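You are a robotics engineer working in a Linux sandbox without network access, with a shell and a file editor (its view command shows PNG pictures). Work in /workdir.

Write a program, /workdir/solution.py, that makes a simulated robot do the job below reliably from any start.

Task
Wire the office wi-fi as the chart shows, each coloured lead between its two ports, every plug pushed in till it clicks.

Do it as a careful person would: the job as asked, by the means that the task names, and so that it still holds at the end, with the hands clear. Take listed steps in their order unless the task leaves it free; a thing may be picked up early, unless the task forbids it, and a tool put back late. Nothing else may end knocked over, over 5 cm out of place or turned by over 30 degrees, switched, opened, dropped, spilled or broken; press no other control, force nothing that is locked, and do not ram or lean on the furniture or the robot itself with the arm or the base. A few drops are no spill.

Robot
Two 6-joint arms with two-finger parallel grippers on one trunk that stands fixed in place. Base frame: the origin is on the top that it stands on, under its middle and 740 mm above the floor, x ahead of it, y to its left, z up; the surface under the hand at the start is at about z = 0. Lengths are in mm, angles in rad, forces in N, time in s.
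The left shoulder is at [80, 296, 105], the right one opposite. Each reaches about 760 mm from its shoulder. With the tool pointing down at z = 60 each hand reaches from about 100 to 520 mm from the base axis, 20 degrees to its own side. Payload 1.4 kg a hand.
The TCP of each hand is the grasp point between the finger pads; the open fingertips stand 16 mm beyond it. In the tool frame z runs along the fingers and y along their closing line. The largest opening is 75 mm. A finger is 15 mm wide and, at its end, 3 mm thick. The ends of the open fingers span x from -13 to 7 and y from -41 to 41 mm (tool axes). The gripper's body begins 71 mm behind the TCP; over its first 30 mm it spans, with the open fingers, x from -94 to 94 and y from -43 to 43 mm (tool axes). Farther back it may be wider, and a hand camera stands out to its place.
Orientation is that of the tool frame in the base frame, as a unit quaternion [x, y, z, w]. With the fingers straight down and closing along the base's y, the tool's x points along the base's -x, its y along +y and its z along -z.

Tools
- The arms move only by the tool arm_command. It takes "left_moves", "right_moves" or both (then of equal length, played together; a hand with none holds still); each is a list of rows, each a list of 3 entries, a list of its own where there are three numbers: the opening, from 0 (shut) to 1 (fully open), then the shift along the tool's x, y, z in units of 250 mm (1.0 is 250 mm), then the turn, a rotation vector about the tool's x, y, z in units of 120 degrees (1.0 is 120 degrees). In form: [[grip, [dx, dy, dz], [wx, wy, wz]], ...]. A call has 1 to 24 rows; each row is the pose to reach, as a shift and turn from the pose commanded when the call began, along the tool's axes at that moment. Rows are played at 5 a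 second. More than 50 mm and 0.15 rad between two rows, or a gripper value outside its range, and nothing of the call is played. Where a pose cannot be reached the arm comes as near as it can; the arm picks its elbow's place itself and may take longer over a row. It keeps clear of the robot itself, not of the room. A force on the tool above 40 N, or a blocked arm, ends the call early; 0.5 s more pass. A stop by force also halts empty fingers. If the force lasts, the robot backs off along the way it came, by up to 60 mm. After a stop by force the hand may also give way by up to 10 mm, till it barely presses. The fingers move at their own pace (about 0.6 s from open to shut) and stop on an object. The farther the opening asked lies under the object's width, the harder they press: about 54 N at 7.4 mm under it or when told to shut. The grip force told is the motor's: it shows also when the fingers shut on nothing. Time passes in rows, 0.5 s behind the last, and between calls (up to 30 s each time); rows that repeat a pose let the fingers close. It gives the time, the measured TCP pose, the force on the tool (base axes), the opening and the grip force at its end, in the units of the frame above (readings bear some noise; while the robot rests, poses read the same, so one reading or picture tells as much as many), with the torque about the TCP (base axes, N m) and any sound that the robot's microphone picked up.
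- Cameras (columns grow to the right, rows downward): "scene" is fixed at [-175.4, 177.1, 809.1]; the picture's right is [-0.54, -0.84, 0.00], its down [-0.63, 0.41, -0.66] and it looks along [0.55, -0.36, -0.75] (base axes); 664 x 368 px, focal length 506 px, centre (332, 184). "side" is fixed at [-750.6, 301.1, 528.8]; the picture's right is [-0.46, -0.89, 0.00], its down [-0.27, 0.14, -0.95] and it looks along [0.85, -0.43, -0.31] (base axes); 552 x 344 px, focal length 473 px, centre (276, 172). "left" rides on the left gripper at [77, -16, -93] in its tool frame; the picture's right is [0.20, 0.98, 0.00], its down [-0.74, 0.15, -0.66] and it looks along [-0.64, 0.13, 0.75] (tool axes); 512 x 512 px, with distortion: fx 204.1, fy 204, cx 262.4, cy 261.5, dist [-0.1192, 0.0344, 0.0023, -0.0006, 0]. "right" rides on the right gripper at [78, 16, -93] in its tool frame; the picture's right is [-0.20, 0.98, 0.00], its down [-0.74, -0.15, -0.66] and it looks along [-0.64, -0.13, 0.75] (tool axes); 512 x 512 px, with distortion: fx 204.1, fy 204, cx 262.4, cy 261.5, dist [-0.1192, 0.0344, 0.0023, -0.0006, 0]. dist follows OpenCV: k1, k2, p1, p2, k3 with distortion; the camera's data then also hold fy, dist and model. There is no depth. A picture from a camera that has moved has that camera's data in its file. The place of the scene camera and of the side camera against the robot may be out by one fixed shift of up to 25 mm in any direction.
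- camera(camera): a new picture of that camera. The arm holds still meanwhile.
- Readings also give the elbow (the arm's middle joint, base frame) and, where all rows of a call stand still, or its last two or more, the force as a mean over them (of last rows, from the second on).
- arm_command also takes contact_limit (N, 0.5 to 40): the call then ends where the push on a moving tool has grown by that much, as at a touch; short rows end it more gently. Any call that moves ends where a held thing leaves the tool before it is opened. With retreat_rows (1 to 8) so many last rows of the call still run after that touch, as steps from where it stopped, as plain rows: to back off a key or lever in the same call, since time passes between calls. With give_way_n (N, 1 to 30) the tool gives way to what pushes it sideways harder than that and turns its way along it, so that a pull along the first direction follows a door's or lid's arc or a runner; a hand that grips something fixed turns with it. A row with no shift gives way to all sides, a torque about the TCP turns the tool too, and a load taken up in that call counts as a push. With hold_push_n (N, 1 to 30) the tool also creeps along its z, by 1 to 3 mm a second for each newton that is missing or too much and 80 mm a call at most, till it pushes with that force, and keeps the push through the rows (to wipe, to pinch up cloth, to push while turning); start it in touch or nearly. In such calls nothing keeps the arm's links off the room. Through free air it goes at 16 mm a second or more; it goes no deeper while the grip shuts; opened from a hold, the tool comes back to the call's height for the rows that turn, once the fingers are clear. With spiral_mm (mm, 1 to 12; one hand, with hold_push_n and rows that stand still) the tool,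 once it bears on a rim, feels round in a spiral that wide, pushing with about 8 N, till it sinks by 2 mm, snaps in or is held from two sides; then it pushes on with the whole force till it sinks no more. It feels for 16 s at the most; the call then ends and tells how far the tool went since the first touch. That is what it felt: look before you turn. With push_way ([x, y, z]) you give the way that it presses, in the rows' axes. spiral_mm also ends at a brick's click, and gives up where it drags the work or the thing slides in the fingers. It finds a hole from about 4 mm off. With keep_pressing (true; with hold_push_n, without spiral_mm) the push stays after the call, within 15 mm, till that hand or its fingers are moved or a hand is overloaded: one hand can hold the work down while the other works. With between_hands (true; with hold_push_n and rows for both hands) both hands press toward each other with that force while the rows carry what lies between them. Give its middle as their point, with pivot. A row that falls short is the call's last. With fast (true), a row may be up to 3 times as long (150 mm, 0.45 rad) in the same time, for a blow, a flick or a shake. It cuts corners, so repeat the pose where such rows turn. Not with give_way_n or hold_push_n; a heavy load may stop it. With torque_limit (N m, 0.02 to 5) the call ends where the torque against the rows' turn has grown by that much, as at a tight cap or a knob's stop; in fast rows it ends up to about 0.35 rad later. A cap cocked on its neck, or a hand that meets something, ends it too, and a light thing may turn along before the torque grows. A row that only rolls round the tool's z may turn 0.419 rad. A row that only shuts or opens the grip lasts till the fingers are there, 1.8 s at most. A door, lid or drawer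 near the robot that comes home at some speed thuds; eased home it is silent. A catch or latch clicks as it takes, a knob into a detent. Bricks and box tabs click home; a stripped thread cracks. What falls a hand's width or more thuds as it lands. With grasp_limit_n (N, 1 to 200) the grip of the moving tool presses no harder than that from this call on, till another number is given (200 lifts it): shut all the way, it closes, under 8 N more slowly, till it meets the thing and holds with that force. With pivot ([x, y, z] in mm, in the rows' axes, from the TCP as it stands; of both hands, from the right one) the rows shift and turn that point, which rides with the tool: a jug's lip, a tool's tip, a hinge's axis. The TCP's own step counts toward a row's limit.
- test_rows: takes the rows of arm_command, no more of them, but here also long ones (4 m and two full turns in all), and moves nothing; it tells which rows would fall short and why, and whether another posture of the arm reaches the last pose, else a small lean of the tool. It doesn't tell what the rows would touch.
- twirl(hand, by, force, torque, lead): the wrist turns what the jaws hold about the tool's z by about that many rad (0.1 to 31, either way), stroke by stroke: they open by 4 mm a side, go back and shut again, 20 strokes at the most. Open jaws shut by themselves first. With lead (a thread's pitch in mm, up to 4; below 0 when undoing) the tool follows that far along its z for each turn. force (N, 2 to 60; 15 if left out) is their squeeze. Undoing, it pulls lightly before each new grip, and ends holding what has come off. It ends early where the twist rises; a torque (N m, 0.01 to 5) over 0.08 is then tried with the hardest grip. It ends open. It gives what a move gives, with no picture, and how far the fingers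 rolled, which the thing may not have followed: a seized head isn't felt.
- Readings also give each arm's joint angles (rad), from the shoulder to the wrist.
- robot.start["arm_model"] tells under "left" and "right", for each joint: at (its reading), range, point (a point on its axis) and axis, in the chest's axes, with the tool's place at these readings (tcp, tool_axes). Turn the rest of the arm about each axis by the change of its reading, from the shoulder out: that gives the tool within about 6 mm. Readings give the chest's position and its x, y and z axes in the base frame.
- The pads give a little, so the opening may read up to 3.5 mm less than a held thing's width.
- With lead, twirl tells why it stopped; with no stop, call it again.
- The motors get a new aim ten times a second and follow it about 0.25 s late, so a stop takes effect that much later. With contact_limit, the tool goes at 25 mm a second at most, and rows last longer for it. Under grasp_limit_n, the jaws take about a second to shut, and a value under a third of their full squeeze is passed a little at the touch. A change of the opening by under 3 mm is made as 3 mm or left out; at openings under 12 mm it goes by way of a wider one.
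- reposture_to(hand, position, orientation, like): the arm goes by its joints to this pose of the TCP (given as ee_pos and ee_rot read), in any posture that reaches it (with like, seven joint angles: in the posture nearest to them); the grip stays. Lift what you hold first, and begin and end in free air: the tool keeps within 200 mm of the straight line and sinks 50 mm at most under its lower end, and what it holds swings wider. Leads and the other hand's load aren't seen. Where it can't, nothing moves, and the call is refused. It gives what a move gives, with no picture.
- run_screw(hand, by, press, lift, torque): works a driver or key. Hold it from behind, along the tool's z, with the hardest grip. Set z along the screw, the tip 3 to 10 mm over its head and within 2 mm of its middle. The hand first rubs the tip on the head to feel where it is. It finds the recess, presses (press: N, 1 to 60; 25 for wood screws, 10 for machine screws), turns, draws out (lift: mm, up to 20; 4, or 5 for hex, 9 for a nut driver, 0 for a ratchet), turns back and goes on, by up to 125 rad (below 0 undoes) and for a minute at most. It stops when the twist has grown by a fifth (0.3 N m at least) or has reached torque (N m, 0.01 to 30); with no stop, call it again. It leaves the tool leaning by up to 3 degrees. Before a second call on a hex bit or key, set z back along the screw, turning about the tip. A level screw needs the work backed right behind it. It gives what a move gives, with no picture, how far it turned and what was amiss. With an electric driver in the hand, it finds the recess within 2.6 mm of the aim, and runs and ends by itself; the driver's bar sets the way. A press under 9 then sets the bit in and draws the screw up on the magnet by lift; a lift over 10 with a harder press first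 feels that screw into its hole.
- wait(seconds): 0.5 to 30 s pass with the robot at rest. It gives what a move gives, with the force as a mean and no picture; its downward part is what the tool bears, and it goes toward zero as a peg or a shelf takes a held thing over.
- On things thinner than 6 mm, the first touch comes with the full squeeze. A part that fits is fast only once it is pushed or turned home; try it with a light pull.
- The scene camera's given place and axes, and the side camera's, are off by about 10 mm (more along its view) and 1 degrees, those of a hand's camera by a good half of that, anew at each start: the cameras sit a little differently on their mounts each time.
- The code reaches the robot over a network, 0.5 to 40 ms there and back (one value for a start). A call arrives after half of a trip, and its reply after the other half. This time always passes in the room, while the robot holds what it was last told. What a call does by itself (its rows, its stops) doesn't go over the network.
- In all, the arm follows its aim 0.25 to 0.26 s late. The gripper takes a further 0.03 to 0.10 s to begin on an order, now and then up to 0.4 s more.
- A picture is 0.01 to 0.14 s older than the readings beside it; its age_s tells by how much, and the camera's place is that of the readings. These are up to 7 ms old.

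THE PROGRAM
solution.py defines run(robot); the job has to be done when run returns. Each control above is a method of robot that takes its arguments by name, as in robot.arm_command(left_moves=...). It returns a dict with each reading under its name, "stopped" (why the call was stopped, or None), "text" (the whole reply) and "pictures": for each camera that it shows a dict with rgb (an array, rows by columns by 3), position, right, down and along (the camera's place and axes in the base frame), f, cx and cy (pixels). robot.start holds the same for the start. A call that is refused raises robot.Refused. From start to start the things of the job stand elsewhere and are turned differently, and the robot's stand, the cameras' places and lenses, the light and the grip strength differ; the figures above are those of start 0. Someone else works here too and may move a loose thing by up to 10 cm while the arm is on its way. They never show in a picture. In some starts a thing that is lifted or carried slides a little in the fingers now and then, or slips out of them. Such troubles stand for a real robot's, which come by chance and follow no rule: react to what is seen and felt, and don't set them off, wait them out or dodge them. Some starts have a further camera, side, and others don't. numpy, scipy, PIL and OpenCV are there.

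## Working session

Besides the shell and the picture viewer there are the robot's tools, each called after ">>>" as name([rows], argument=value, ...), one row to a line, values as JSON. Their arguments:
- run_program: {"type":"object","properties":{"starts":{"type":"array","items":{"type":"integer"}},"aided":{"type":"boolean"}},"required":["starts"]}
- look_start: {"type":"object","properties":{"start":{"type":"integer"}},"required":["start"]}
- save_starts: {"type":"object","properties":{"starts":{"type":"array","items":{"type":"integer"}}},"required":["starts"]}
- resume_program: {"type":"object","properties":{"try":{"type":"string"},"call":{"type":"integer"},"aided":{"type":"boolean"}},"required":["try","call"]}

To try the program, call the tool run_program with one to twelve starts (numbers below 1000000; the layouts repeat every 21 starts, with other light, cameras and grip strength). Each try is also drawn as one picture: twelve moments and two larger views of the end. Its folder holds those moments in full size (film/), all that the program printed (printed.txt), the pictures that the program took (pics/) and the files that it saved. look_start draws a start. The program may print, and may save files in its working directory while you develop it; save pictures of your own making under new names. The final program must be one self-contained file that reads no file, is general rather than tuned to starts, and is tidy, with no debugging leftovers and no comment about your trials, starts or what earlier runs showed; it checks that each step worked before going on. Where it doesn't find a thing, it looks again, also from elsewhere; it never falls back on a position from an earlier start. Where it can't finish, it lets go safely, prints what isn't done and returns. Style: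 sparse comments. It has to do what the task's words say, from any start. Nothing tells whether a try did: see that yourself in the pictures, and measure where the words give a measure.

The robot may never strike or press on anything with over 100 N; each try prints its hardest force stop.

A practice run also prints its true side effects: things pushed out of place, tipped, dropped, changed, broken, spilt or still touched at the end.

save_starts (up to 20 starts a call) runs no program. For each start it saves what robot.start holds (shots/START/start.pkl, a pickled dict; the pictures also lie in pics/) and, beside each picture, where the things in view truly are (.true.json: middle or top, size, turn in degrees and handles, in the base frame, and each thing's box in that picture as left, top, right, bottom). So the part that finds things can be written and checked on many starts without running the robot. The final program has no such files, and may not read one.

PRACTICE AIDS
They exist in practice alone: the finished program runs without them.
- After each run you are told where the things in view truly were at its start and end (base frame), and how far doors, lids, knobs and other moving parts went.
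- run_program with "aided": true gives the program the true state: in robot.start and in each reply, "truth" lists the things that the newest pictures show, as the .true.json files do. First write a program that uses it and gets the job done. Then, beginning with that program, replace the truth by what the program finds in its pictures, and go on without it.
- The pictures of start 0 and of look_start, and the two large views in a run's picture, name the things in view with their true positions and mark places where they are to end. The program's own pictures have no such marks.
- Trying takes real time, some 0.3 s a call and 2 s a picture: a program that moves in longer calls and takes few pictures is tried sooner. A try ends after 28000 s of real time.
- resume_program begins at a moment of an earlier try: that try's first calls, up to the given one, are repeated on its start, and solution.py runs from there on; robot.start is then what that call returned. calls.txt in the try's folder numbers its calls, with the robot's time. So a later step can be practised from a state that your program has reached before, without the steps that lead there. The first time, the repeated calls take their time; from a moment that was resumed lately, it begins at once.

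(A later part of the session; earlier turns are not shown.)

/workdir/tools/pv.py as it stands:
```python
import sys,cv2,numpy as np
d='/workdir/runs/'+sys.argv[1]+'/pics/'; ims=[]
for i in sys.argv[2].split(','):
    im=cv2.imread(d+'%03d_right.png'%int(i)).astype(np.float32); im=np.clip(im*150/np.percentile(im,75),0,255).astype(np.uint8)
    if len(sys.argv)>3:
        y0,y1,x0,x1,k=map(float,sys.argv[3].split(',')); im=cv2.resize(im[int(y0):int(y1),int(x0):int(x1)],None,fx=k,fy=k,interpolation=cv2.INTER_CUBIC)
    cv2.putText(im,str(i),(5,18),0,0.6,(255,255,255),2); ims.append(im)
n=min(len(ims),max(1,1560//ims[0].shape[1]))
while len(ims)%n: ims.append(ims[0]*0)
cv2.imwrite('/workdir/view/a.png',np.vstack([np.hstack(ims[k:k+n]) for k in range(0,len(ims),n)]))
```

>>> run_program(starts=[423,444,325,326,327,328,329,330,331,332,333,334])

```text
start 423: the program ran to its end; ended at 447 s after 332 calls; force stops 0; side effects: none; picture: runs/046_start423/film.png
truly, at the start (base frame, mm): red lead middle [191.0, -141.0, 4.0]; red plug middle [219.0, -277.0, 6.0], turned -164.0 degrees; red plug middle [245.0, -263.0, 6.0], turned -163.0 degrees; yellow lead middle [208.0, -54.0, 5.0]; yellow plug middle [281.0, -140.0, 6.0], turned -128.0 degrees; yellow plug middle [302.0, -131.0, 6.0], turned -138.0 degrees; blue lead middle [471.0, -288.0, 3.0]; blue plug middle [380.0, -217.0, 6.0], turned 51.0 degrees; blue plug middle [404.0, -187.0, 6.0], turned 51.0 degrees; green lead middle [445.0, -407.0, 3.0]; green plug middle [323.0, -342.0, 6.0], turned 54.0 degrees; green plug middle [345.0, -311.0, 6.0], turned 54.0 degrees; wiring chart middle [541.0, 17.0, 163.0], turned -45.0 degrees
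truly, at the end (base frame, mm): red lead middle [148.0, -68.0, 38.0]; red plug middle [299.0, -88.0, 38.0], turned -46.0 degrees; red plug middle [132.0, 81.0, 38.0], turned -41.0 degrees; yellow lead middle [196.0, -111.0, 26.0]; yellow plug middle [339.0, -124.0, 38.0], turned -46.0 degrees; yellow plug middle [217.0, -3.0, 38.0], turned -43.0 degrees; blue lead middle [373.0, -291.0, 21.0]; blue plug middle [500.0, -285.0, 38.0], turned -45.0 degrees; blue plug middle [378.0, -162.0, 38.0], turned -45.0 degrees; green lead middle [419.0, -374.0, 19.0]; green plug middle [416.0, -201.0, 38.0], turned -44.0 degrees; green plug middle [592.0, -376.0, 38.0], turned -45.0 degrees; wiring chart middle [541.0, 17.0, 163.0], turned -45.0 degrees
All four leads are plugged in.

start 444: the program ran to its end; ended at 500 s after 386 calls; force stops 0; side effects: none; picture: runs/046_start444/film.png
truly, at the start (base frame, mm): red lead middle [191.0, -141.0, 4.0]; red plug middle [219.0, -277.0, 6.0], turned -164.0 degrees; red plug middle [245.0, -263.0, 6.0], turned -163.0 degrees; yellow lead middle [208.0, -54.0, 5.0]; yellow plug middle [281.0, -140.0, 6.0], turned -128.0 degrees; yellow plug middle [302.0, -131.0, 6.0], turned -138.0 degrees; blue lead middle [471.0, -288.0, 3.0]; blue plug middle [380.0, -217.0, 6.0], turned 51.0 degrees; blue plug middle [404.0, -187.0, 6.0], turned 51.0 degrees; green lead middle [445.0, -407.0, 3.0]; green plug middle [323.0, -342.0, 6.0], turned 54.0 degrees; green plug middle [345.0, -311.0, 6.0], turned 54.0 degrees; wiring chart middle [541.0, 17.0, 163.0], turned -45.0 degrees
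truly, at the end (base frame, mm): red lead middle [151.0, -63.0, 28.0]; red plug middle [300.0, -88.0, 39.0], turned -45.0 degrees; red plug middle [132.0, 81.0, 38.0], turned -40.0 degrees; yellow lead middle [202.0, -101.0, 31.0]; yellow plug middle [339.0, -124.0, 38.0], turned -46.0 degrees; yellow plug middle [218.0, -3.0, 38.0], turned -43.0 degrees; blue lead middle [373.0, -291.0, 21.0]; blue plug middle [500.0, -284.0, 38.0], turned -45.0 degrees; blue plug middle [378.0, -162.0, 38.0], turned -45.0 degrees; green lead middle [419.0, -374.0, 19.0]; green plug middle [416.0, -200.0, 38.0], turned -45.0 degrees; green plug middle [592.0, -376.0, 38.0], turned -45.0 degrees; wiring chart middle [541.0, 17.0, 163.0], turned -45.0 degrees
Setback: the fingers shut on nothing.
All four leads are plugged in.

start 325: the program ran to its end; ended at 358 s after 214 calls; force stops 0; side effects: none; picture: runs/046_start325/film.png
truly, at the start (base frame, mm): red lead middle [132.0, -131.0, 3.0]; red plug middle [220.0, -236.0, 6.0], turned -132.0 degrees; red plug middle [246.0, -208.0, 6.0], turned -132.0 degrees; yellow lead middle [164.0, -8.0, 3.0]; yellow plug middle [248.0, -93.0, 6.0], turned -126.0 degrees; yellow plug middle [270.0, -62.0, 6.0], turned -126.0 degrees; blue lead middle [492.0, -382.0, 3.0]; blue plug middle [408.0, -298.0, 6.0], turned 36.0 degrees; blue plug middle [438.0, -276.0, 6.0], turned 36.0 degrees; green lead middle [396.0, -473.0, 3.0]; green plug middle [322.0, -355.0, 6.0], turned 24.0 degrees; green plug middle [356.0, -340.0, 6.0], turned 24.0 degrees; wiring chart middle [537.0, 19.0, 163.0], turned -45.0 degrees
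truly, at the end (base frame, mm): red lead middle [130.0, -88.0, 19.0]; red plug middle [300.0, -88.0, 38.0], turned -45.0 degrees; red plug middle [131.0, 82.0, 38.0], turned -44.0 degrees; yellow lead middle [210.0, -131.0, 22.0]; yellow plug middle [217.0, -3.0, 38.0], turned -44.0 degrees; yellow plug middle [339.0, -124.0, 38.0], turned -46.0 degrees; blue lead middle [356.0, -291.0, 22.0]; blue plug middle [378.0, -162.0, 38.0], turned -45.0 degrees; blue plug middle [499.0, -284.0, 38.0], turned -48.0 degrees; green lead middle [419.0, -374.0, 18.0]; green plug middle [416.0, -201.0, 38.0], turned -45.0 degrees; green plug middle [592.0, -377.0, 38.0], turned -45.0 degrees; wiring chart middle [537.0, 19.0, 163.0], turned -45.0 degrees
All four leads are plugged in.

start 326: the program ran to its end; ended at 395 s after 255 calls; force stops 0; side effects: none; picture: runs/046_start326/film.png
truly, at the start (base frame, mm): red lead middle [117.0, -38.0, 3.0]; red plug middle [150.0, -172.0, 6.0], turned -158.0 degrees; red plug middle [185.0, -158.0, 6.0], turned -158.0 degrees; yellow lead middle [253.0, -100.0, 3.0]; yellow plug middle [269.0, -218.0, 6.0], turned -163.0 degrees; yellow plug middle [306.0, -207.0, 6.0], turned -163.0 degrees; blue lead middle [513.0, -391.0, 3.0]; blue plug middle [428.0, -308.0, 6.0], turned 37.0 degrees; blue plug middle [458.0, -285.0, 6.0], turned 37.0 degrees; green lead middle [351.0, -479.0, 3.0]; green plug middle [286.0, -357.0, 6.0], turned 20.0 degrees; green plug middle [322.0, -344.0, 6.0], turned 20.0 degrees; wiring chart middle [549.0, 0.0, 163.0], turned -41.0 degrees
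truly, at the end (base frame, mm): red lead middle [140.0, -83.0, 23.0]; red plug middle [300.0, -88.0, 38.0], turned -45.0 degrees; red plug middle [131.0, 82.0, 38.0], turned -44.0 degrees; yellow lead middle [211.0, -132.0, 22.0]; yellow plug middle [218.0, -3.0, 38.0], turned -43.0 degrees; yellow plug middle [339.0, -124.0, 38.0], turned -46.0 degrees; blue lead middle [363.0, -300.0, 20.0]; blue plug middle [378.0, -162.0, 38.0], turned -45.0 degrees; blue plug middle [500.0, -284.0, 38.0], turned -45.0 degrees; green lead middle [419.0, -374.0, 19.0]; green plug middle [416.0, -201.0, 38.0], turned -45.0 degrees; green plug middle [592.0, -376.0, 38.0], turned -45.0 degrees; wiring chart middle [549.0, 0.0, 163.0], turned -41.0 degrees
Setback: the fingers met something on their way down.
All four leads are plugged in.

start 327: the program ran to its end; ended at 526 s after 302 calls; force stops 0; side effects: none; picture: runs/046_start327/film.png
truly, at the start (base frame, mm): red lead middle [160.0, -14.0, 3.0]; red plug middle [197.0, -147.0, 6.0], turned -157.0 degrees; red plug middle [232.0, -132.0, 6.0], turned -157.0 degrees; yellow lead middle [270.0, -20.0, 3.0]; yellow plug middle [312.0, -119.0, 6.0], turned -168.0 degrees; yellow plug middle [349.0, -111.0, 6.0], turned -168.0 degrees; blue lead middle [462.0, -289.0, 3.0]; blue plug middle [403.0, -186.0, 6.0], turned 20.0 degrees; blue plug middle [438.0, -173.0, 6.0], turned 19.0 degrees; green lead middle [439.0, -379.0, 3.0]; green plug middle [312.0, -325.0, 6.0], turned 60.0 degrees; green plug middle [331.0, -292.0, 6.0], turned 57.0 degrees; wiring chart middle [575.0, 50.0, 163.0], turned -45.0 degrees
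truly, at the end (base frame, mm): red lead middle [159.0, -47.0, 27.0]; red plug middle [335.0, -52.0, 39.0], turned -49.0 degrees; red plug middle [167.0, 117.0, 38.0], turned -45.0 degrees; yellow lead middle [243.0, -90.0, 21.0]; yellow plug middle [253.0, 34.0, 38.0], turned -45.0 degrees; yellow plug middle [375.0, -89.0, 38.0], turned -46.0 degrees; blue lead middle [408.0, -255.0, 22.0]; blue plug middle [536.0, -249.0, 38.0], turned -45.0 degrees; blue plug middle [413.0, -127.0, 38.0], turned -45.0 degrees; green lead middle [454.0, -339.0, 19.0]; green plug middle [452.0, -165.0, 38.0], turned -45.0 degrees; green plug middle [628.0, -341.0, 38.0], turned -45.0 degrees; wiring chart middle [575.0, 50.0, 163.0], turned -45.0 degrees
All four leads are plugged in.

start 328: the program ran to its end; ended at 390 s after 250 calls; force stops 0; side effects: none; picture: runs/046_start328/film.png
truly, at the start (base frame, mm): red lead middle [135.0, -150.0, 3.0]; red plug middle [211.0, -265.0, 6.0], turned -139.0 degrees; red plug middle [239.0, -240.0, 6.0], turned -139.0 degrees; yellow lead middle [156.0, 27.0, 3.0]; yellow plug middle [223.0, -66.0, 6.0], turned -146.0 degrees; yellow plug middle [254.0, -45.0, 6.0], turned -146.0 degrees; blue lead middle [354.0, -313.0, 3.0]; blue plug middle [275.0, -224.0, 6.0], turned 33.0 degrees; blue plug middle [307.0, -204.0, 6.0], turned 33.0 degrees; green lead middle [393.0, -456.0, 3.0]; green plug middle [294.0, -358.0, 6.0], turned 38.0 degrees; green plug middle [324.0, -335.0, 6.0], turned 38.0 degrees; wiring chart middle [541.0, 17.0, 163.0], turned -45.0 degrees
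truly, at the end (base frame, mm): red lead middle [130.0, -88.0, 19.0]; red plug middle [300.0, -88.0, 38.0], turned -45.0 degrees; red plug middle [131.0, 82.0, 38.0], turned -44.0 degrees; yellow lead middle [212.0, -131.0, 21.0]; yellow plug middle [217.0, -2.0, 37.0], turned -46.0 degrees; yellow plug middle [340.0, -124.0, 38.0], turned -45.0 degrees; blue lead middle [363.0, -300.0, 20.0]; blue plug middle [378.0, -162.0, 38.0], turned -45.0 degrees; blue plug middle [500.0, -284.0, 38.0], turned -45.0 degrees; green lead middle [419.0, -374.0, 20.0]; green plug middle [416.0, -200.0, 38.0], turned -45.0 degrees; green plug middle [592.0, -376.0, 38.0], turned -45.0 degrees; wiring chart middle [541.0, 17.0, 163.0], turned -45.0 degrees
Setback: the fingers shut on nothing.
All four leads are plugged in.

start 329: the program ran to its end; ended at 422 s after 251 calls; force stops 0; side effects: none; picture: runs/046_start329/film.png
truly, at the start (base frame, mm): red lead middle [158.0, -179.0, 3.0]; red plug middle [237.0, -292.0, 6.0], turned -137.0 degrees; red plug middle [265.0, -266.0, 6.0], turned -137.0 degrees; yellow lead middle [216.0, -98.0, 3.0]; yellow plug middle [281.0, -199.0, 6.0], turned -138.0 degrees; yellow plug middle [309.0, -174.0, 6.0], turned -138.0 degrees; blue lead middle [440.0, -371.0, 3.0]; blue plug middle [398.0, -256.0, 6.0], turned 10.0 degrees; blue plug middle [437.0, -256.0, 6.0], turned 15.0 degrees; green lead middle [465.0, -461.0, 4.0]; green plug middle [348.0, -383.0, 6.0], turned 49.0 degrees; green plug middle [377.0, -356.0, 6.0], turned 49.0 degrees; wiring chart middle [537.0, 12.0, 163.0], turned -45.0 degrees
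truly, at the end (base frame, mm): red lead middle [129.0, -88.0, 20.0]; red plug middle [300.0, -88.0, 38.0], turned -45.0 degrees; red plug middle [131.0, 82.0, 38.0], turned -46.0 degrees; yellow lead middle [201.0, -140.0, 20.0]; yellow plug middle [339.0, -124.0, 38.0], turned -45.0 degrees; yellow plug middle [217.0, -2.0, 38.0], turned -45.0 degrees; blue lead middle [362.0, -300.0, 20.0]; blue plug middle [378.0, -162.0, 38.0], turned -45.0 degrees; blue plug middle [500.0, -285.0, 38.0], turned -45.0 degrees; green lead middle [419.0, -374.0, 19.0]; green plug middle [416.0, -200.0, 38.0], turned -45.0 degrees; green plug middle [592.0, -376.0, 38.0], turned -45.0 degrees; wiring chart middle [537.0, 12.0, 163.0], turned -45.0 degrees
All four leads are plugged in.

start 330: the program ran to its end; ended at 343 s after 231 calls; force stops 0; side effects: none; picture: runs/046_start330/film.png
truly, at the start (base frame, mm): red lead middle [155.0, -149.0, 3.0]; red plug middle [198.0, -279.0, 6.0], turned -154.0 degrees; red plug middle [232.0, -263.0, 6.0], turned -154.0 degrees; yellow lead middle [229.0, -112.0, 3.0]; yellow plug middle [281.0, -220.0, 6.0], turned -145.0 degrees; yellow plug middle [312.0, -198.0, 6.0], turned -145.0 degrees; blue lead middle [473.0, -312.0, 3.0]; blue plug middle [392.0, -225.0, 6.0], turned 34.0 degrees; blue plug middle [423.0, -204.0, 6.0], turned 35.0 degrees; green lead middle [406.0, -428.0, 3.0]; green plug middle [316.0, -323.0, 6.0], turned 33.0 degrees; green plug middle [348.0, -302.0, 6.0], turned 33.0 degrees; wiring chart middle [469.0, 72.0, 163.0], turned -46.0 degrees
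truly, at the end (base frame, mm): red lead middle [130.0, -88.0, 20.0]; red plug middle [300.0, -88.0, 39.0], turned -45.0 degrees; red plug middle [131.0, 81.0, 38.0], turned -44.0 degrees; yellow lead middle [201.0, -140.0, 20.0]; yellow plug middle [339.0, -124.0, 38.0], turned -46.0 degrees; yellow plug middle [218.0, -2.0, 38.0], turned -45.0 degrees; blue lead middle [373.0, -290.0, 21.0]; blue plug middle [500.0, -285.0, 38.0], turned -45.0 degrees; blue plug middle [378.0, -162.0, 38.0], turned -45.0 degrees; green lead middle [419.0, -374.0, 19.0]; green plug middle [416.0, -201.0, 38.0], turned -44.0 degrees; green plug middle [592.0, -376.0, 38.0], turned -45.0 degrees; wiring chart middle [469.0, 72.0, 163.0], turned -46.0 degrees
All four leads are plugged in.

start 331: the program ran to its end; ended at 361 s after 229 calls; force stops 0; side effects: none; picture: runs/046_start331/film.png
truly, at the start (base frame, mm): red lead middle [123.0, -21.0, 3.0]; red plug middle [146.0, -156.0, 6.0], turned -162.0 degrees; red plug middle [182.0, -145.0, 6.0], turned -162.0 degrees; yellow lead middle [230.0, -94.0, 3.0]; yellow plug middle [293.0, -195.0, 6.0], turned -139.0 degrees; yellow plug middle [322.0, -170.0, 6.0], turned -139.0 degrees; blue lead middle [486.0, -377.0, 3.0]; blue plug middle [394.0, -301.0, 6.0], turned 41.0 degrees; blue plug middle [423.0, -276.0, 6.0], turned 41.0 degrees; green lead middle [292.0, -383.0, 3.0]; green plug middle [243.0, -254.0, 6.0], turned 13.0 degrees; green plug middle [280.0, -245.0, 6.0], turned 13.0 degrees; wiring chart middle [578.0, -31.0, 163.0], turned -42.0 degrees
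truly, at the end (base frame, mm): red lead middle [138.0, -82.0, 28.0]; red plug middle [300.0, -87.0, 39.0], turned -140.0 degrees; red plug middle [132.0, 81.0, 38.0], turned -43.0 degrees; yellow lead middle [200.0, -139.0, 20.0]; yellow plug middle [339.0, -124.0, 38.0], turned -46.0 degrees; yellow plug middle [217.0, -2.0, 38.0], turned -45.0 degrees; blue lead middle [362.0, -300.0, 20.0]; blue plug middle [378.0, -162.0, 38.0], turned -45.0 degrees; green lead middle [418.0, -373.0, 19.0]; green plug middle [416.0, -200.0, 38.0], turned -45.0 degrees; green plug middle [592.0, -376.0, 38.0], turned -47.0 degrees; wiring chart middle [578.0, -31.0, 163.0], turned -42.0 degrees
Setback: the arm was stopped on its way.
All four leads are plugged in.

start 332: the program ran to its end; ended at 449 s after 327 calls; force stops 0; side effects: none; picture: runs/046_start332/film.png
truly, at the start (base frame, mm): red lead middle [24.0, -141.0, 3.0]; red plug middle [151.0, -195.0, 6.0], turned -105.0 degrees; red plug middle [160.0, -158.0, 6.0], turned -105.0 degrees; yellow lead middle [182.0, -111.0, 3.0]; yellow plug middle [291.0, -161.0, 6.0], turned -106.0 degrees; yellow plug middle [301.0, -125.0, 6.0], turned -106.0 degrees; blue lead middle [509.0, -327.0, 3.0]; blue plug middle [404.0, -279.0, 6.0], turned 65.0 degrees; blue plug middle [420.0, -245.0, 6.0], turned 65.0 degrees; green lead middle [344.0, -307.0, 3.0]; green plug middle [209.0, -289.0, 6.0], turned 80.0 degrees; green plug middle [215.0, -252.0, 6.0], turned 80.0 degrees; wiring chart middle [541.0, 17.0, 163.0], turned -45.0 degrees
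truly, at the end (base frame, mm): red lead middle [130.0, -88.0, 18.0]; red plug middle [300.0, -88.0, 39.0], turned -45.0 degrees; red plug middle [131.0, 82.0, 38.0], turned -44.0 degrees; yellow lead middle [199.0, -135.0, 20.0]; yellow plug middle [340.0, -124.0, 38.0], turned -45.0 degrees; yellow plug middle [218.0, -2.0, 38.0], turned -45.0 degrees; blue lead middle [402.0, -231.0, 21.0]; blue plug middle [377.0, -163.0, 38.0], turned -45.0 degrees; blue plug middle [500.0, -284.0, 38.0], turned -45.0 degrees; green lead middle [449.0, -339.0, 18.0]; green plug middle [416.0, -201.0, 38.0], turned -45.0 degrees; green plug middle [592.0, -376.0, 38.0], turned -45.0 degrees; wiring chart middle [541.0, 17.0, 163.0], turned -45.0 degrees
All four leads are plugged in.

start 333: the program ran to its end; ended at 386 s after 255 calls; force stops 0; side effects: none; picture: runs/046_start333/film.png
truly, at the start (base frame, mm): red lead middle [120.0, -150.0, 3.0]; red plug middle [209.0, -255.0, 6.0], turned -132.0 degrees; red plug middle [234.0, -227.0, 6.0], turned -132.0 degrees; yellow lead middle [159.0, -2.0, 3.0]; yellow plug middle [204.0, -112.0, 6.0], turned -151.0 degrees; yellow plug middle [237.0, -93.0, 6.0], turned -151.0 degrees; blue lead middle [439.0, -324.0, 4.0]; blue plug middle [353.0, -244.0, 6.0], turned 37.0 degrees; blue plug middle [381.0, -217.0, 6.0], turned 37.0 degrees; green lead middle [497.0, -433.0, 3.0]; green plug middle [372.0, -367.0, 6.0], turned 55.0 degrees; green plug middle [398.0, -340.0, 7.0], turned 57.0 degrees; wiring chart middle [560.0, 5.0, 163.0], turned -45.0 degrees
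truly, at the end (base frame, mm): red lead middle [129.0, -88.0, 20.0]; red plug middle [300.0, -88.0, 38.0], turned -45.0 degrees; red plug middle [131.0, 82.0, 38.0], turned -45.0 degrees; yellow lead middle [202.0, -142.0, 20.0]; yellow plug middle [339.0, -124.0, 38.0], turned -45.0 degrees; yellow plug middle [217.0, -2.0, 38.0], turned -45.0 degrees; blue lead middle [377.0, -305.0, 20.0]; blue plug middle [378.0, -162.0, 38.0], turned -45.0 degrees; blue plug middle [500.0, -285.0, 38.0], turned -45.0 degrees; green lead middle [432.0, -331.0, 31.0]; green plug middle [416.0, -200.0, 38.0], turned 135.0 degrees; green plug middle [592.0, -376.0, 38.0], turned -45.0 degrees; wiring chart middle [560.0, 5.0, 163.0], turned -45.0 degrees
All four leads are plugged in.

start 334: the program ran to its end; ended at 429 s after 230 calls; force stops 0; side effects: none; picture: runs/046_start334/film.png
truly, at the start (base frame, mm): red lead middle [207.0, -77.0, 3.0]; red plug middle [230.0, -212.0, 6.0], turned -163.0 degrees; red plug middle [266.0, -201.0, 6.0], turned -163.0 degrees; yellow lead middle [227.0, 33.0, 5.0]; yellow plug middle [274.0, -69.0, 6.0], turned -159.0 degrees; yellow plug middle [309.0, -55.0, 6.0], turned -159.0 degrees; blue lead middle [497.0, -359.0, 3.0]; blue plug middle [454.0, -248.0, 6.0], turned 12.0 degrees; blue plug middle [492.0, -240.0, 6.0], turned 12.0 degrees; green lead middle [386.0, -405.0, 3.0]; green plug middle [307.0, -291.0, 6.0], turned 27.0 degrees; green plug middle [341.0, -274.0, 6.0], turned 27.0 degrees; wiring chart middle [503.0, 115.0, 163.0], turned -46.0 degrees
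truly, at the end (base frame, mm): red lead middle [170.0, -50.0, 27.0]; red plug middle [336.0, -52.0, 38.0], turned -124.0 degrees; red plug middle [167.0, 117.0, 38.0], turned -44.0 degrees; yellow lead middle [246.0, -89.0, 22.0]; yellow plug middle [253.0, 33.0, 38.0], turned -44.0 degrees; yellow plug middle [375.0, -89.0, 38.0], turned -45.0 degrees; blue lead middle [398.0, -265.0, 20.0]; blue plug middle [413.0, -127.0, 38.0], turned -45.0 degrees; blue plug middle [535.0, -249.0, 38.0], turned -45.0 degrees; green lead middle [454.0, -339.0, 19.0]; green plug middle [451.0, -165.0, 38.0], turned -45.0 degrees; green plug middle [627.0, -341.0, 38.0], turned -45.0 degrees; wiring chart middle [503.0, 115.0, 163.0], turned -46.0 degrees
All four leads are plugged in.
```

```bash
cd /workdir/tools; a=$(ls ../runs/046_start331/pics/*_right.png | tail -3 | xargs -n1 basename | cut -c1-3 | paste -sd,); python pv.py 046_start331 $a; cp ../view/a.png ../view/b.png; b=$(ls ../runs/046_start333/pics/*_right.png | tail -5 | head -3 | xargs -n1 basename | cut -c1-3 | paste -sd,); python pv.py 046_start333 $b; python -c "
import cv2,numpy as np
cv2.imwrite('/workdir/view/a.png',np.vstack([cv2.imread('/workdir/view/b.png'),cv2.imread('/workdir/view/a.png')]))"; echo $a $b
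```

```text
259,261,263 282,284,286
```

View /workdir/view/a.png

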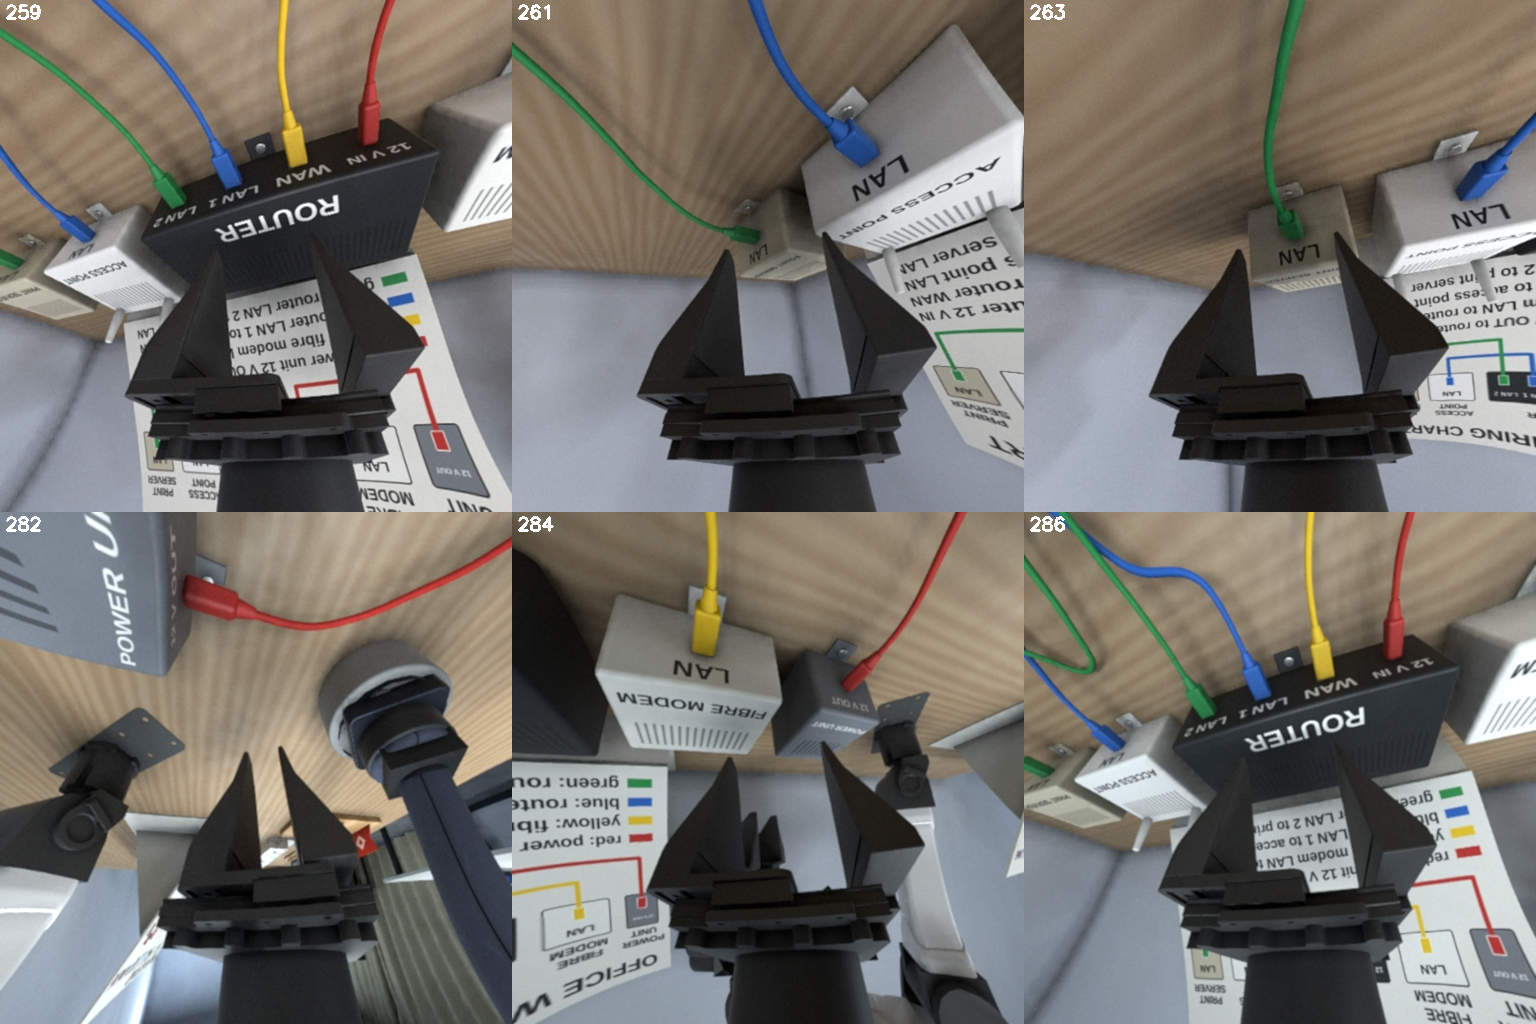

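```bash
cd /workdir && cmp solution.py final_v3.py && echo same; wc -l solution.py; python3 -m py_compile solution.py && echo ok; grep -n "open(\|imwrite\|pickle\|truth\|\.save(" solution.py | head; ls; ls -d */ | tail -30
```

```text
same
2038 solution.py
ok
__pycache__
dev_v6.py
dev_v8.py
dev_v9.py
final_v1.py
final_v2.py
final_v3.py
old
pics
runs
shots
solution.py
src
src_v1
src_v2
src_v3
src_v4
src_v5
src_v6
src_v7
src_v8
src_v9
start0
tools
view
__pycache__/
old/
pics/
runs/
shots/
src/
src_v1/
src_v2/
src_v3/
src_v4/
src_v5/
src_v6/
src_v7/
src_v8/
src_v9/
start0/
tools/
view/
```

```bash
cd /workdir && ls runs | tail -14; for d in $(ls -d runs/*333* 2>/dev/null); do echo == $d; ls $d; cat $d/printed.txt | head -60; done
```

```text
044_start402
045_start381
046_start325
046_start326
046_start327
046_start328
046_start329
046_start330
046_start331
046_start332
046_start333
046_start334
046_start423
046_start444
== runs/046_start333
calls.txt
film
film.png
pics
printed.txt
solution.py
All four leads are plugged in.
```

>>> run_program(starts=[335,336,337,338,340,341,342,343,344,345])

```text
start 335: the program ran to its end; ended at 468 s after 289 calls; force stops 0; side effects: none; picture: runs/047_start335/film.png
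truly, at the start (base frame, mm): red lead middle [135.0, -181.0, 3.0]; red plug middle [225.0, -285.0, 6.0], turned -131.0 degrees; red plug middle [250.0, -257.0, 6.0], turned -131.0 degrees; yellow lead middle [147.0, 26.0, 3.0]; yellow plug middle [205.0, -75.0, 6.0], turned -147.0 degrees; yellow plug middle [237.0, -54.0, 6.0], turned -147.0 degrees; blue lead middle [459.0, -299.0, 3.0]; blue plug middle [355.0, -241.0, 6.0], turned 52.0 degrees; blue plug middle [379.0, -211.0, 6.0], turned 52.0 degrees; green lead middle [403.0, -451.0, 3.0]; green plug middle [324.0, -336.0, 6.0], turned 26.0 degrees; green plug middle [358.0, -319.0, 6.0], turned 26.0 degrees; wiring chart middle [533.0, 28.0, 163.0], turned -43.0 degrees
truly, at the end (base frame, mm): red lead middle [129.0, -88.0, 20.0]; red plug middle [299.0, -88.0, 38.0], turned -45.0 degrees; red plug middle [131.0, 82.0, 38.0], turned -46.0 degrees; yellow lead middle [209.0, -131.0, 20.0]; yellow plug middle [217.0, -3.0, 38.0], turned -43.0 degrees; yellow plug middle [339.0, -124.0, 38.0], turned -46.0 degrees; blue lead middle [363.0, -300.0, 20.0]; blue plug middle [378.0, -162.0, 38.0], turned -45.0 degrees; blue plug middle [500.0, -284.0, 38.0], turned -45.0 degrees; green lead middle [419.0, -374.0, 19.0]; green plug middle [416.0, -200.0, 38.0], turned -45.0 degrees; green plug middle [592.0, -376.0, 38.0], turned -45.0 degrees; wiring chart middle [533.0, 28.0, 163.0], turned -43.0 degrees
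All four leads are plugged in.

start 336: the program ran to its end; ended at 461 s after 300 calls; force stops 0; side effects: none; picture: runs/047_start336/film.png
truly, at the start (base frame, mm): red lead middle [160.0, -60.0, 4.0]; red plug middle [162.0, -197.0, 6.0], turned -173.0 degrees; red plug middle [200.0, -191.0, 6.0], turned -170.0 degrees; yellow lead middle [118.0, -87.0, 5.0]; yellow plug middle [241.0, -104.0, 7.0], turned -91.0 degrees; yellow plug middle [228.0, -77.0, 6.0], turned -104.0 degrees; blue lead middle [488.0, -296.0, 3.0]; blue plug middle [394.0, -252.0, 6.0], turned 80.0 degrees; blue plug middle [400.0, -214.0, 6.0], turned 80.0 degrees; green lead middle [337.0, -316.0, 3.0]; green plug middle [279.0, -189.0, 6.0], turned 17.0 degrees; green plug middle [315.0, -178.0, 6.0], turned 17.0 degrees; wiring chart middle [519.0, 33.0, 163.0], turned -42.0 degrees
truly, at the end (base frame, mm): red lead middle [157.0, -43.0, 23.0]; red plug middle [300.0, -87.0, 38.0], turned -46.0 degrees; yellow lead middle [195.0, -82.0, 35.0]; yellow plug middle [338.0, -124.0, 38.0], turned -48.0 degrees; yellow plug middle [218.0, -2.0, 38.0], turned -45.0 degrees; blue lead middle [406.0, -229.0, 24.0]; blue plug middle [500.0, -285.0, 38.0], turned -45.0 degrees; blue plug middle [378.0, -163.0, 38.0], turned -45.0 degrees; green lead middle [419.0, -374.0, 19.0]; green plug middle [416.0, -200.0, 38.0], turned -45.0 degrees; green plug middle [592.0, -377.0, 38.0], turned -45.0 degrees; wiring chart middle [519.0, 33.0, 163.0], turned -42.0 degrees
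Setback: the fingers met something on their way down.
All four leads are plugged in.

start 337: the program ran to its end; ended at 317 s after 203 calls; force stops 0; side effects: none; picture: runs/047_start337/film.png
truly, at the start (base frame, mm): red lead middle [149.0, -175.0, 3.0]; red plug middle [254.0, -262.0, 6.0], turned -122.0 degrees; red plug middle [274.0, -230.0, 6.0], turned -122.0 degrees; yellow lead middle [142.0, -18.0, 3.0]; yellow plug middle [225.0, -104.0, 6.0], turned -127.0 degrees; yellow plug middle [248.0, -74.0, 6.0], turned -127.0 degrees; blue lead middle [484.0, -303.0, 3.0]; blue plug middle [386.0, -242.0, 6.0], turned 57.0 degrees; blue plug middle [407.0, -210.0, 6.0], turned 57.0 degrees; green lead middle [397.0, -445.0, 3.0]; green plug middle [312.0, -334.0, 6.0], turned 29.0 degrees; green plug middle [346.0, -316.0, 6.0], turned 29.0 degrees; wiring chart middle [532.0, 14.0, 163.0], turned -44.0 degrees
truly, at the end (base frame, mm): red lead middle [136.0, -94.0, 19.0]; red plug middle [300.0, -88.0, 38.0], turned -45.0 degrees; red plug middle [131.0, 82.0, 38.0], turned -46.0 degrees; yellow lead middle [194.0, -128.0, 22.0]; yellow plug middle [339.0, -124.0, 38.0], turned -47.0 degrees; yellow plug middle [217.0, -2.0, 38.0], turned -44.0 degrees; blue lead middle [373.0, -291.0, 21.0]; blue plug middle [500.0, -284.0, 38.0], turned -45.0 degrees; blue plug middle [378.0, -162.0, 38.0], turned -45.0 degrees; green lead middle [419.0, -374.0, 19.0]; green plug middle [416.0, -200.0, 38.0], turned -45.0 degrees; green plug middle [592.0, -377.0, 38.0], turned -45.0 degrees; wiring chart middle [532.0, 14.0, 163.0], turned -44.0 degrees
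All four leads are plugged in.

start 338: the program ran to its end; ended at 441 s after 322 calls; force stops 0; side effects: none; picture: runs/047_start338/film.png
truly, at the start (base frame, mm): red lead middle [118.0, -159.0, 3.0]; red plug middle [188.0, -277.0, 6.0], turned -142.0 degrees; red plug middle [218.0, -254.0, 6.0], turned -142.0 degrees; yellow lead middle [182.0, -120.0, 3.0]; yellow plug middle [271.0, -199.0, 6.0], turned -122.0 degrees; yellow plug middle [291.0, -166.0, 6.0], turned -122.0 degrees; blue lead middle [465.0, -284.0, 3.0]; blue plug middle [376.0, -210.0, 6.0], turned 49.0 degrees; blue plug middle [401.0, -182.0, 6.0], turned 49.0 degrees; green lead middle [479.0, -460.0, 3.0]; green plug middle [367.0, -379.0, 6.0], turned 46.0 degrees; green plug middle [393.0, -352.0, 6.0], turned 46.0 degrees; wiring chart middle [505.0, 54.0, 163.0], turned -43.0 degrees
truly, at the end (base frame, mm): red lead middle [130.0, -89.0, 20.0]; red plug middle [300.0, -88.0, 38.0], turned -45.0 degrees; red plug middle [131.0, 81.0, 38.0], turned -44.0 degrees; yellow lead middle [200.0, -139.0, 20.0]; yellow plug middle [339.0, -124.0, 38.0], turned -46.0 degrees; yellow plug middle [218.0, -2.0, 38.0], turned -45.0 degrees; blue lead middle [373.0, -292.0, 22.0]; blue plug middle [500.0, -285.0, 38.0], turned -45.0 degrees; blue plug middle [378.0, -163.0, 39.0], turned -44.0 degrees; green lead middle [419.0, -374.0, 20.0]; green plug middle [416.0, -201.0, 39.0], turned -45.0 degrees; green plug middle [592.0, -377.0, 38.0], turned -45.0 degrees; wiring chart middle [505.0, 54.0, 163.0], turned -43.0 degrees
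Setback: the cord is out of sight or reach.
Setback: the arm was stopped on its way.
All four leads are plugged in.

start 340: the program ran to its end; ended at 465 s after 289 calls; force stops 0; side effects: none; picture: runs/047_start340/film.png
truly, at the start (base frame, mm): red lead middle [173.0, -73.0, 4.0]; red plug middle [186.0, -211.0, 7.0], turned -168.0 degrees; red plug middle [215.0, -201.0, 7.0], turned -172.0 degrees; yellow lead middle [153.0, -132.0, 5.0]; yellow plug middle [269.0, -168.0, 6.0], turned -99.0 degrees; yellow plug middle [269.0, -130.0, 7.0], turned -101.0 degrees; blue lead middle [469.0, -287.0, 4.0]; blue plug middle [369.0, -224.0, 6.0], turned 54.0 degrees; blue plug middle [392.0, -194.0, 6.0], turned 54.0 degrees; green lead middle [441.0, -352.0, 3.0]; green plug middle [322.0, -281.0, 6.0], turned 51.0 degrees; green plug middle [346.0, -251.0, 6.0], turned 51.0 degrees; wiring chart middle [498.0, 46.0, 163.0], turned -47.0 degrees
truly, at the end (base frame, mm): red lead middle [146.0, -85.0, 23.0]; red plug middle [300.0, -88.0, 39.0], turned -45.0 degrees; red plug middle [132.0, 81.0, 39.0], turned -43.0 degrees; yellow lead middle [188.0, -118.0, 25.0]; yellow plug middle [339.0, -124.0, 38.0], turned -46.0 degrees; yellow plug middle [217.0, -2.0, 38.0], turned -46.0 degrees; blue lead middle [373.0, -292.0, 22.0]; blue plug middle [500.0, -285.0, 38.0], turned -45.0 degrees; blue plug middle [378.0, -163.0, 38.0], turned -43.0 degrees; green lead middle [432.0, -361.0, 20.0]; green plug middle [592.0, -377.0, 38.0], turned -45.0 degrees; green plug middle [416.0, -201.0, 38.0], turned -45.0 degrees; wiring chart middle [498.0, 46.0, 163.0], turned -47.0 degrees
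Setback: the plug did not go home.
All four leads are plugged in.

start 341: the program ran to its end; ended at 432 s after 275 calls; force stops 0; side effects: none; picture: runs/047_start341/film.png
truly, at the start (base frame, mm): red lead middle [138.0, -120.0, 3.0]; red plug middle [215.0, -234.0, 6.0], turned -138.0 degrees; red plug middle [243.0, -209.0, 6.0], turned -138.0 degrees; yellow lead middle [193.0, -20.0, 3.0]; yellow plug middle [267.0, -112.0, 6.0], turned -134.0 degrees; yellow plug middle [294.0, -85.0, 6.0], turned -134.0 degrees; blue lead middle [516.0, -377.0, 3.0]; blue plug middle [415.0, -314.0, 6.0], turned 49.0 degrees; blue plug middle [440.0, -285.0, 6.0], turned 49.0 degrees; green lead middle [332.0, -430.0, 3.0]; green plug middle [264.0, -309.0, 6.0], turned 21.0 degrees; green plug middle [299.0, -295.0, 6.0], turned 21.0 degrees; wiring chart middle [541.0, 17.0, 163.0], turned -45.0 degrees
truly, at the end (base frame, mm): red lead middle [137.0, -93.0, 18.0]; red plug middle [300.0, -88.0, 39.0], turned -45.0 degrees; red plug middle [131.0, 81.0, 38.0], turned -44.0 degrees; yellow lead middle [208.0, -131.0, 24.0]; yellow plug middle [218.0, -2.0, 38.0], turned -45.0 degrees; yellow plug middle [339.0, -124.0, 38.0], turned -47.0 degrees; blue lead middle [363.0, -300.0, 20.0]; blue plug middle [378.0, -162.0, 38.0], turned -45.0 degrees; blue plug middle [500.0, -284.0, 38.0], turned -45.0 degrees; green lead middle [418.0, -374.0, 20.0]; green plug middle [416.0, -200.0, 38.0], turned -45.0 degrees; green plug middle [592.0, -377.0, 38.0], turned -46.0 degrees; wiring chart middle [541.0, 17.0, 163.0], turned -45.0 degrees
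Setback: something else is between the fingers.
All four leads are plugged in.

start 342: the program ran to its end; ended at 706 s after 511 calls; force stops 0; side effects: none; picture: runs/047_start342/film.png
truly, at the start (base frame, mm): red lead middle [189.0, -141.0, 3.0]; red plug middle [211.0, -277.0, 6.0], turned -162.0 degrees; yellow lead middle [232.0, -120.0, 5.0]; yellow plug middle [297.0, -220.0, 6.0], turned -139.0 degrees; yellow plug middle [318.0, -201.0, 6.0], turned -142.0 degrees; blue lead middle [455.0, -346.0, 4.0]; blue plug middle [379.0, -254.0, 6.0], turned 32.0 degrees; blue plug middle [411.0, -235.0, 6.0], turned 29.0 degrees; green lead middle [496.0, -414.0, 3.0]; green plug middle [361.0, -378.0, 6.0], turned 66.0 degrees; green plug middle [377.0, -346.0, 7.0], turned 69.0 degrees; wiring chart middle [541.0, 17.0, 163.0], turned -45.0 degrees
truly, at the end (base frame, mm): red lead middle [142.0, -84.0, 22.0]; red plug middle [300.0, -88.0, 38.0], turned -45.0 degrees; red plug middle [131.0, 82.0, 38.0], turned -44.0 degrees; yellow lead middle [201.0, -140.0, 19.0]; yellow plug middle [340.0, -124.0, 37.0], turned -45.0 degrees; yellow plug middle [218.0, -2.0, 38.0], turned -45.0 degrees; blue lead middle [365.0, -259.0, 17.0]; blue plug middle [377.0, -162.0, 38.0], turned -47.0 degrees; blue plug middle [500.0, -285.0, 38.0], turned -46.0 degrees; green lead middle [450.0, -338.0, 26.0]; green plug middle [416.0, -201.0, 38.0], turned -45.0 degrees; green plug middle [592.0, -377.0, 38.0], turned -45.0 degrees; wiring chart middle [541.0, 17.0, 163.0], turned -45.0 degrees
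Setback: the fingers met something on their way down.
All four leads are plugged in.

start 343: the program ran to its end; ended at 391 s after 262 calls; force stops 0; side effects: none; picture: runs/047_start343/film.png
truly, at the start (base frame, mm): red lead middle [141.0, -60.0, 3.0]; red plug middle [144.0, -197.0, 6.0], turned -171.0 degrees; red plug middle [182.0, -191.0, 6.0], turned -171.0 degrees; yellow lead middle [162.0, -152.0, 7.0]; yellow plug middle [273.0, -189.0, 6.0], turned -100.0 degrees; yellow plug middle [280.0, -152.0, 6.0], turned -100.0 degrees; blue lead middle [457.0, -365.0, 3.0]; blue plug middle [391.0, -265.0, 6.0], turned 24.0 degrees; blue plug middle [426.0, -250.0, 6.0], turned 24.0 degrees; green lead middle [335.0, -432.0, 3.0]; green plug middle [257.0, -317.0, 6.0], turned 26.0 degrees; green plug middle [291.0, -301.0, 6.0], turned 26.0 degrees; wiring chart middle [541.0, 17.0, 163.0], turned -45.0 degrees
truly, at the end (base frame, mm): red lead middle [139.0, -81.0, 28.0]; red plug middle [300.0, -88.0, 38.0], turned 84.0 degrees; red plug middle [132.0, 81.0, 39.0], turned -45.0 degrees; yellow lead middle [200.0, -140.0, 26.0]; yellow plug middle [339.0, -124.0, 38.0], turned -47.0 degrees; yellow plug middle [218.0, -2.0, 38.0], turned -45.0 degrees; blue lead middle [363.0, -300.0, 20.0]; blue plug middle [378.0, -162.0, 38.0], turned -45.0 degrees; blue plug middle [500.0, -284.0, 38.0], turned -45.0 degrees; green lead middle [419.0, -374.0, 20.0]; green plug middle [416.0, -200.0, 38.0], turned -45.0 degrees; green plug middle [592.0, -377.0, 38.0], turned -45.0 degrees; wiring chart middle [541.0, 17.0, 163.0], turned -45.0 degrees
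All four leads are plugged in.

start 344: the program ran to its end; ended at 413 s after 258 calls; force stops 0; side effects: none; picture: runs/047_start344/film.png
truly, at the start (base frame, mm): red lead middle [186.0, -113.0, 3.0]; red plug middle [220.0, -246.0, 6.0], turned -157.0 degrees; red plug middle [255.0, -232.0, 6.0], turned -157.0 degrees; yellow lead middle [151.0, -148.0, 5.0]; yellow plug middle [266.0, -167.0, 7.0], turned -89.0 degrees; yellow plug middle [272.0, -129.0, 6.0], turned -90.0 degrees; blue lead middle [491.0, -323.0, 3.0]; blue plug middle [400.0, -247.0, 6.0], turned 41.0 degrees; blue plug middle [428.0, -222.0, 6.0], turned 41.0 degrees; green lead middle [443.0, -364.0, 3.0]; green plug middle [333.0, -279.0, 6.0], turned 45.0 degrees; green plug middle [360.0, -252.0, 6.0], turned 45.0 degrees; wiring chart middle [541.0, 17.0, 163.0], turned -45.0 degrees
truly, at the end (base frame, mm): red lead middle [139.0, -81.0, 27.0]; red plug middle [300.0, -88.0, 38.0], turned 134.0 degrees; red plug middle [131.0, 82.0, 38.0], turned -44.0 degrees; yellow lead middle [196.0, -134.0, 22.0]; yellow plug middle [339.0, -124.0, 38.0], turned -48.0 degrees; yellow plug middle [217.0, -2.0, 38.0], turned -45.0 degrees; blue lead middle [370.0, -279.0, 27.0]; blue plug middle [499.0, -284.0, 38.0], turned -48.0 degrees; blue plug middle [378.0, -163.0, 38.0], turned -43.0 degrees; green lead middle [419.0, -374.0, 18.0]; green plug middle [416.0, -201.0, 38.0], turned -45.0 degrees; green plug middle [592.0, -377.0, 38.0], turned -45.0 degrees; wiring chart middle [541.0, 17.0, 163.0], turned -45.0 degrees
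All four leads are plugged in.

start 345: the program ran to its end; ended at 350 s after 230 calls; force stops 0; side effects: none; picture: runs/047_start345/film.png
truly, at the start (base frame, mm): red lead middle [148.0, -80.0, 4.0]; red plug middle [177.0, -216.0, 6.0], turned -163.0 degrees; red plug middle [228.0, -193.0, 6.0], turned -150.0 degrees; yellow lead middle [160.0, -46.0, 4.0]; yellow plug middle [222.0, -141.0, 7.0], turned -133.0 degrees; yellow plug middle [254.0, -126.0, 6.0], turned -136.0 degrees; blue lead middle [496.0, -327.0, 3.0]; blue plug middle [406.0, -249.0, 6.0], turned 40.0 degrees; blue plug middle [435.0, -225.0, 6.0], turned 40.0 degrees; green lead middle [375.0, -352.0, 3.0]; green plug middle [285.0, -246.0, 6.0], turned 32.0 degrees; green plug middle [317.0, -226.0, 6.0], turned 32.0 degrees; wiring chart middle [560.0, -5.0, 163.0], turned -46.0 degrees
truly, at the end (base frame, mm): red lead middle [148.0, -67.0, 33.0]; red plug middle [300.0, -88.0, 38.0], turned -45.0 degrees; red plug middle [132.0, 81.0, 38.0], turned -42.0 degrees; yellow lead middle [193.0, -83.0, 35.0]; yellow plug middle [339.0, -124.0, 38.0], turned -48.0 degrees; yellow plug middle [218.0, -2.0, 38.0], turned -45.0 degrees; blue lead middle [374.0, -290.0, 25.0]; blue plug middle [500.0, -284.0, 38.0], turned -45.0 degrees; blue plug middle [378.0, -162.0, 38.0], turned -45.0 degrees; green lead middle [417.0, -372.0, 18.0]; green plug middle [416.0, -201.0, 38.0], turned -45.0 degrees; green plug middle [592.0, -377.0, 38.0], turned -45.0 degrees; wiring chart middle [560.0, -5.0, 163.0], turned -46.0 degrees
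All four leads are plugged in.
```

```bash
cd /workdir; for s in 343 344 336; do echo == $s; ls runs/047_start$s/film | tail -5; ls runs/047_start$s/pics | tail -12; done; grep -n -i "click" runs/047_start343/calls.txt | head -20; echo; head -5 runs/047_start343/calls.txt | cut -c1-400; ls tools
```

```text
== 343
07_177s.png
08_209s.png
09_269s.png
10_317s.png
11_391s.png
289_right.json
289_right.png
291_right.json
291_right.png
293_right.json
293_right.png
295_right.json
295_right.png
297_right.json
297_right.png
299_right.json
299_right.png
== 344
07_177s.png
08_224s.png
09_287s.png
10_338s.png
11_413s.png
285_right.json
285_right.png
288_right.json
288_right.png
290_right.json
290_right.png
292_right.json
292_right.png
294_right.json
294_right.png
296_right.json
296_right.png
== 336
07_196s.png
08_250s.png
09_316s.png
10_377s.png
11_461s.png
327_right.json
327_right.png
331_right.json
331_right.png
333_right.json
333_right.png
335_right.json
335_right.png
337_right.json
337_right.png
339_right.json
339_right.png

1 1.4 s arm_command
2 2.1 s reposture_to
3 3.9 s arm_command
4 3.9 s camera
5 5.5 s arm_command
aims.py
build.sh
bx.py
com.py
cp.py
cross.py
e1.py
e10.py
e2.py
e3.py
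e4.py
e5.py
e6.py
e7.py
e8.py
e9.py
ed.py
edge_try.py
ev.sh
ff.py
fin.py
final.py
fing.py
fo.py
inhand.py
ins.py
ins2.py
j.py
lay.py
lib.py
miss.py
mont.py
ms.py
ms2.py
mv.py
nt.sh
ortho.py
ortho2.py
ortho3.py
ortho4.py
pu.py
pv.py
rl.py
sfm.py
side.py
sl.py
sl2.py
sl3.py
sm.py
so.py
so2.py
so3.py
st.py
sur.py
t1.py
t10.py
t11.py
t12.py
t2.py
t3.py
t4.py
t5.py
t6.py
t7.py
t8.py
t9.py
t_acq.py
t_cal.py
t_desk.py
t_model.py
t_model2.py
t_plug.py
tipb.py
tr.py
vw.py
ww.py
zh.py
zp.py
```

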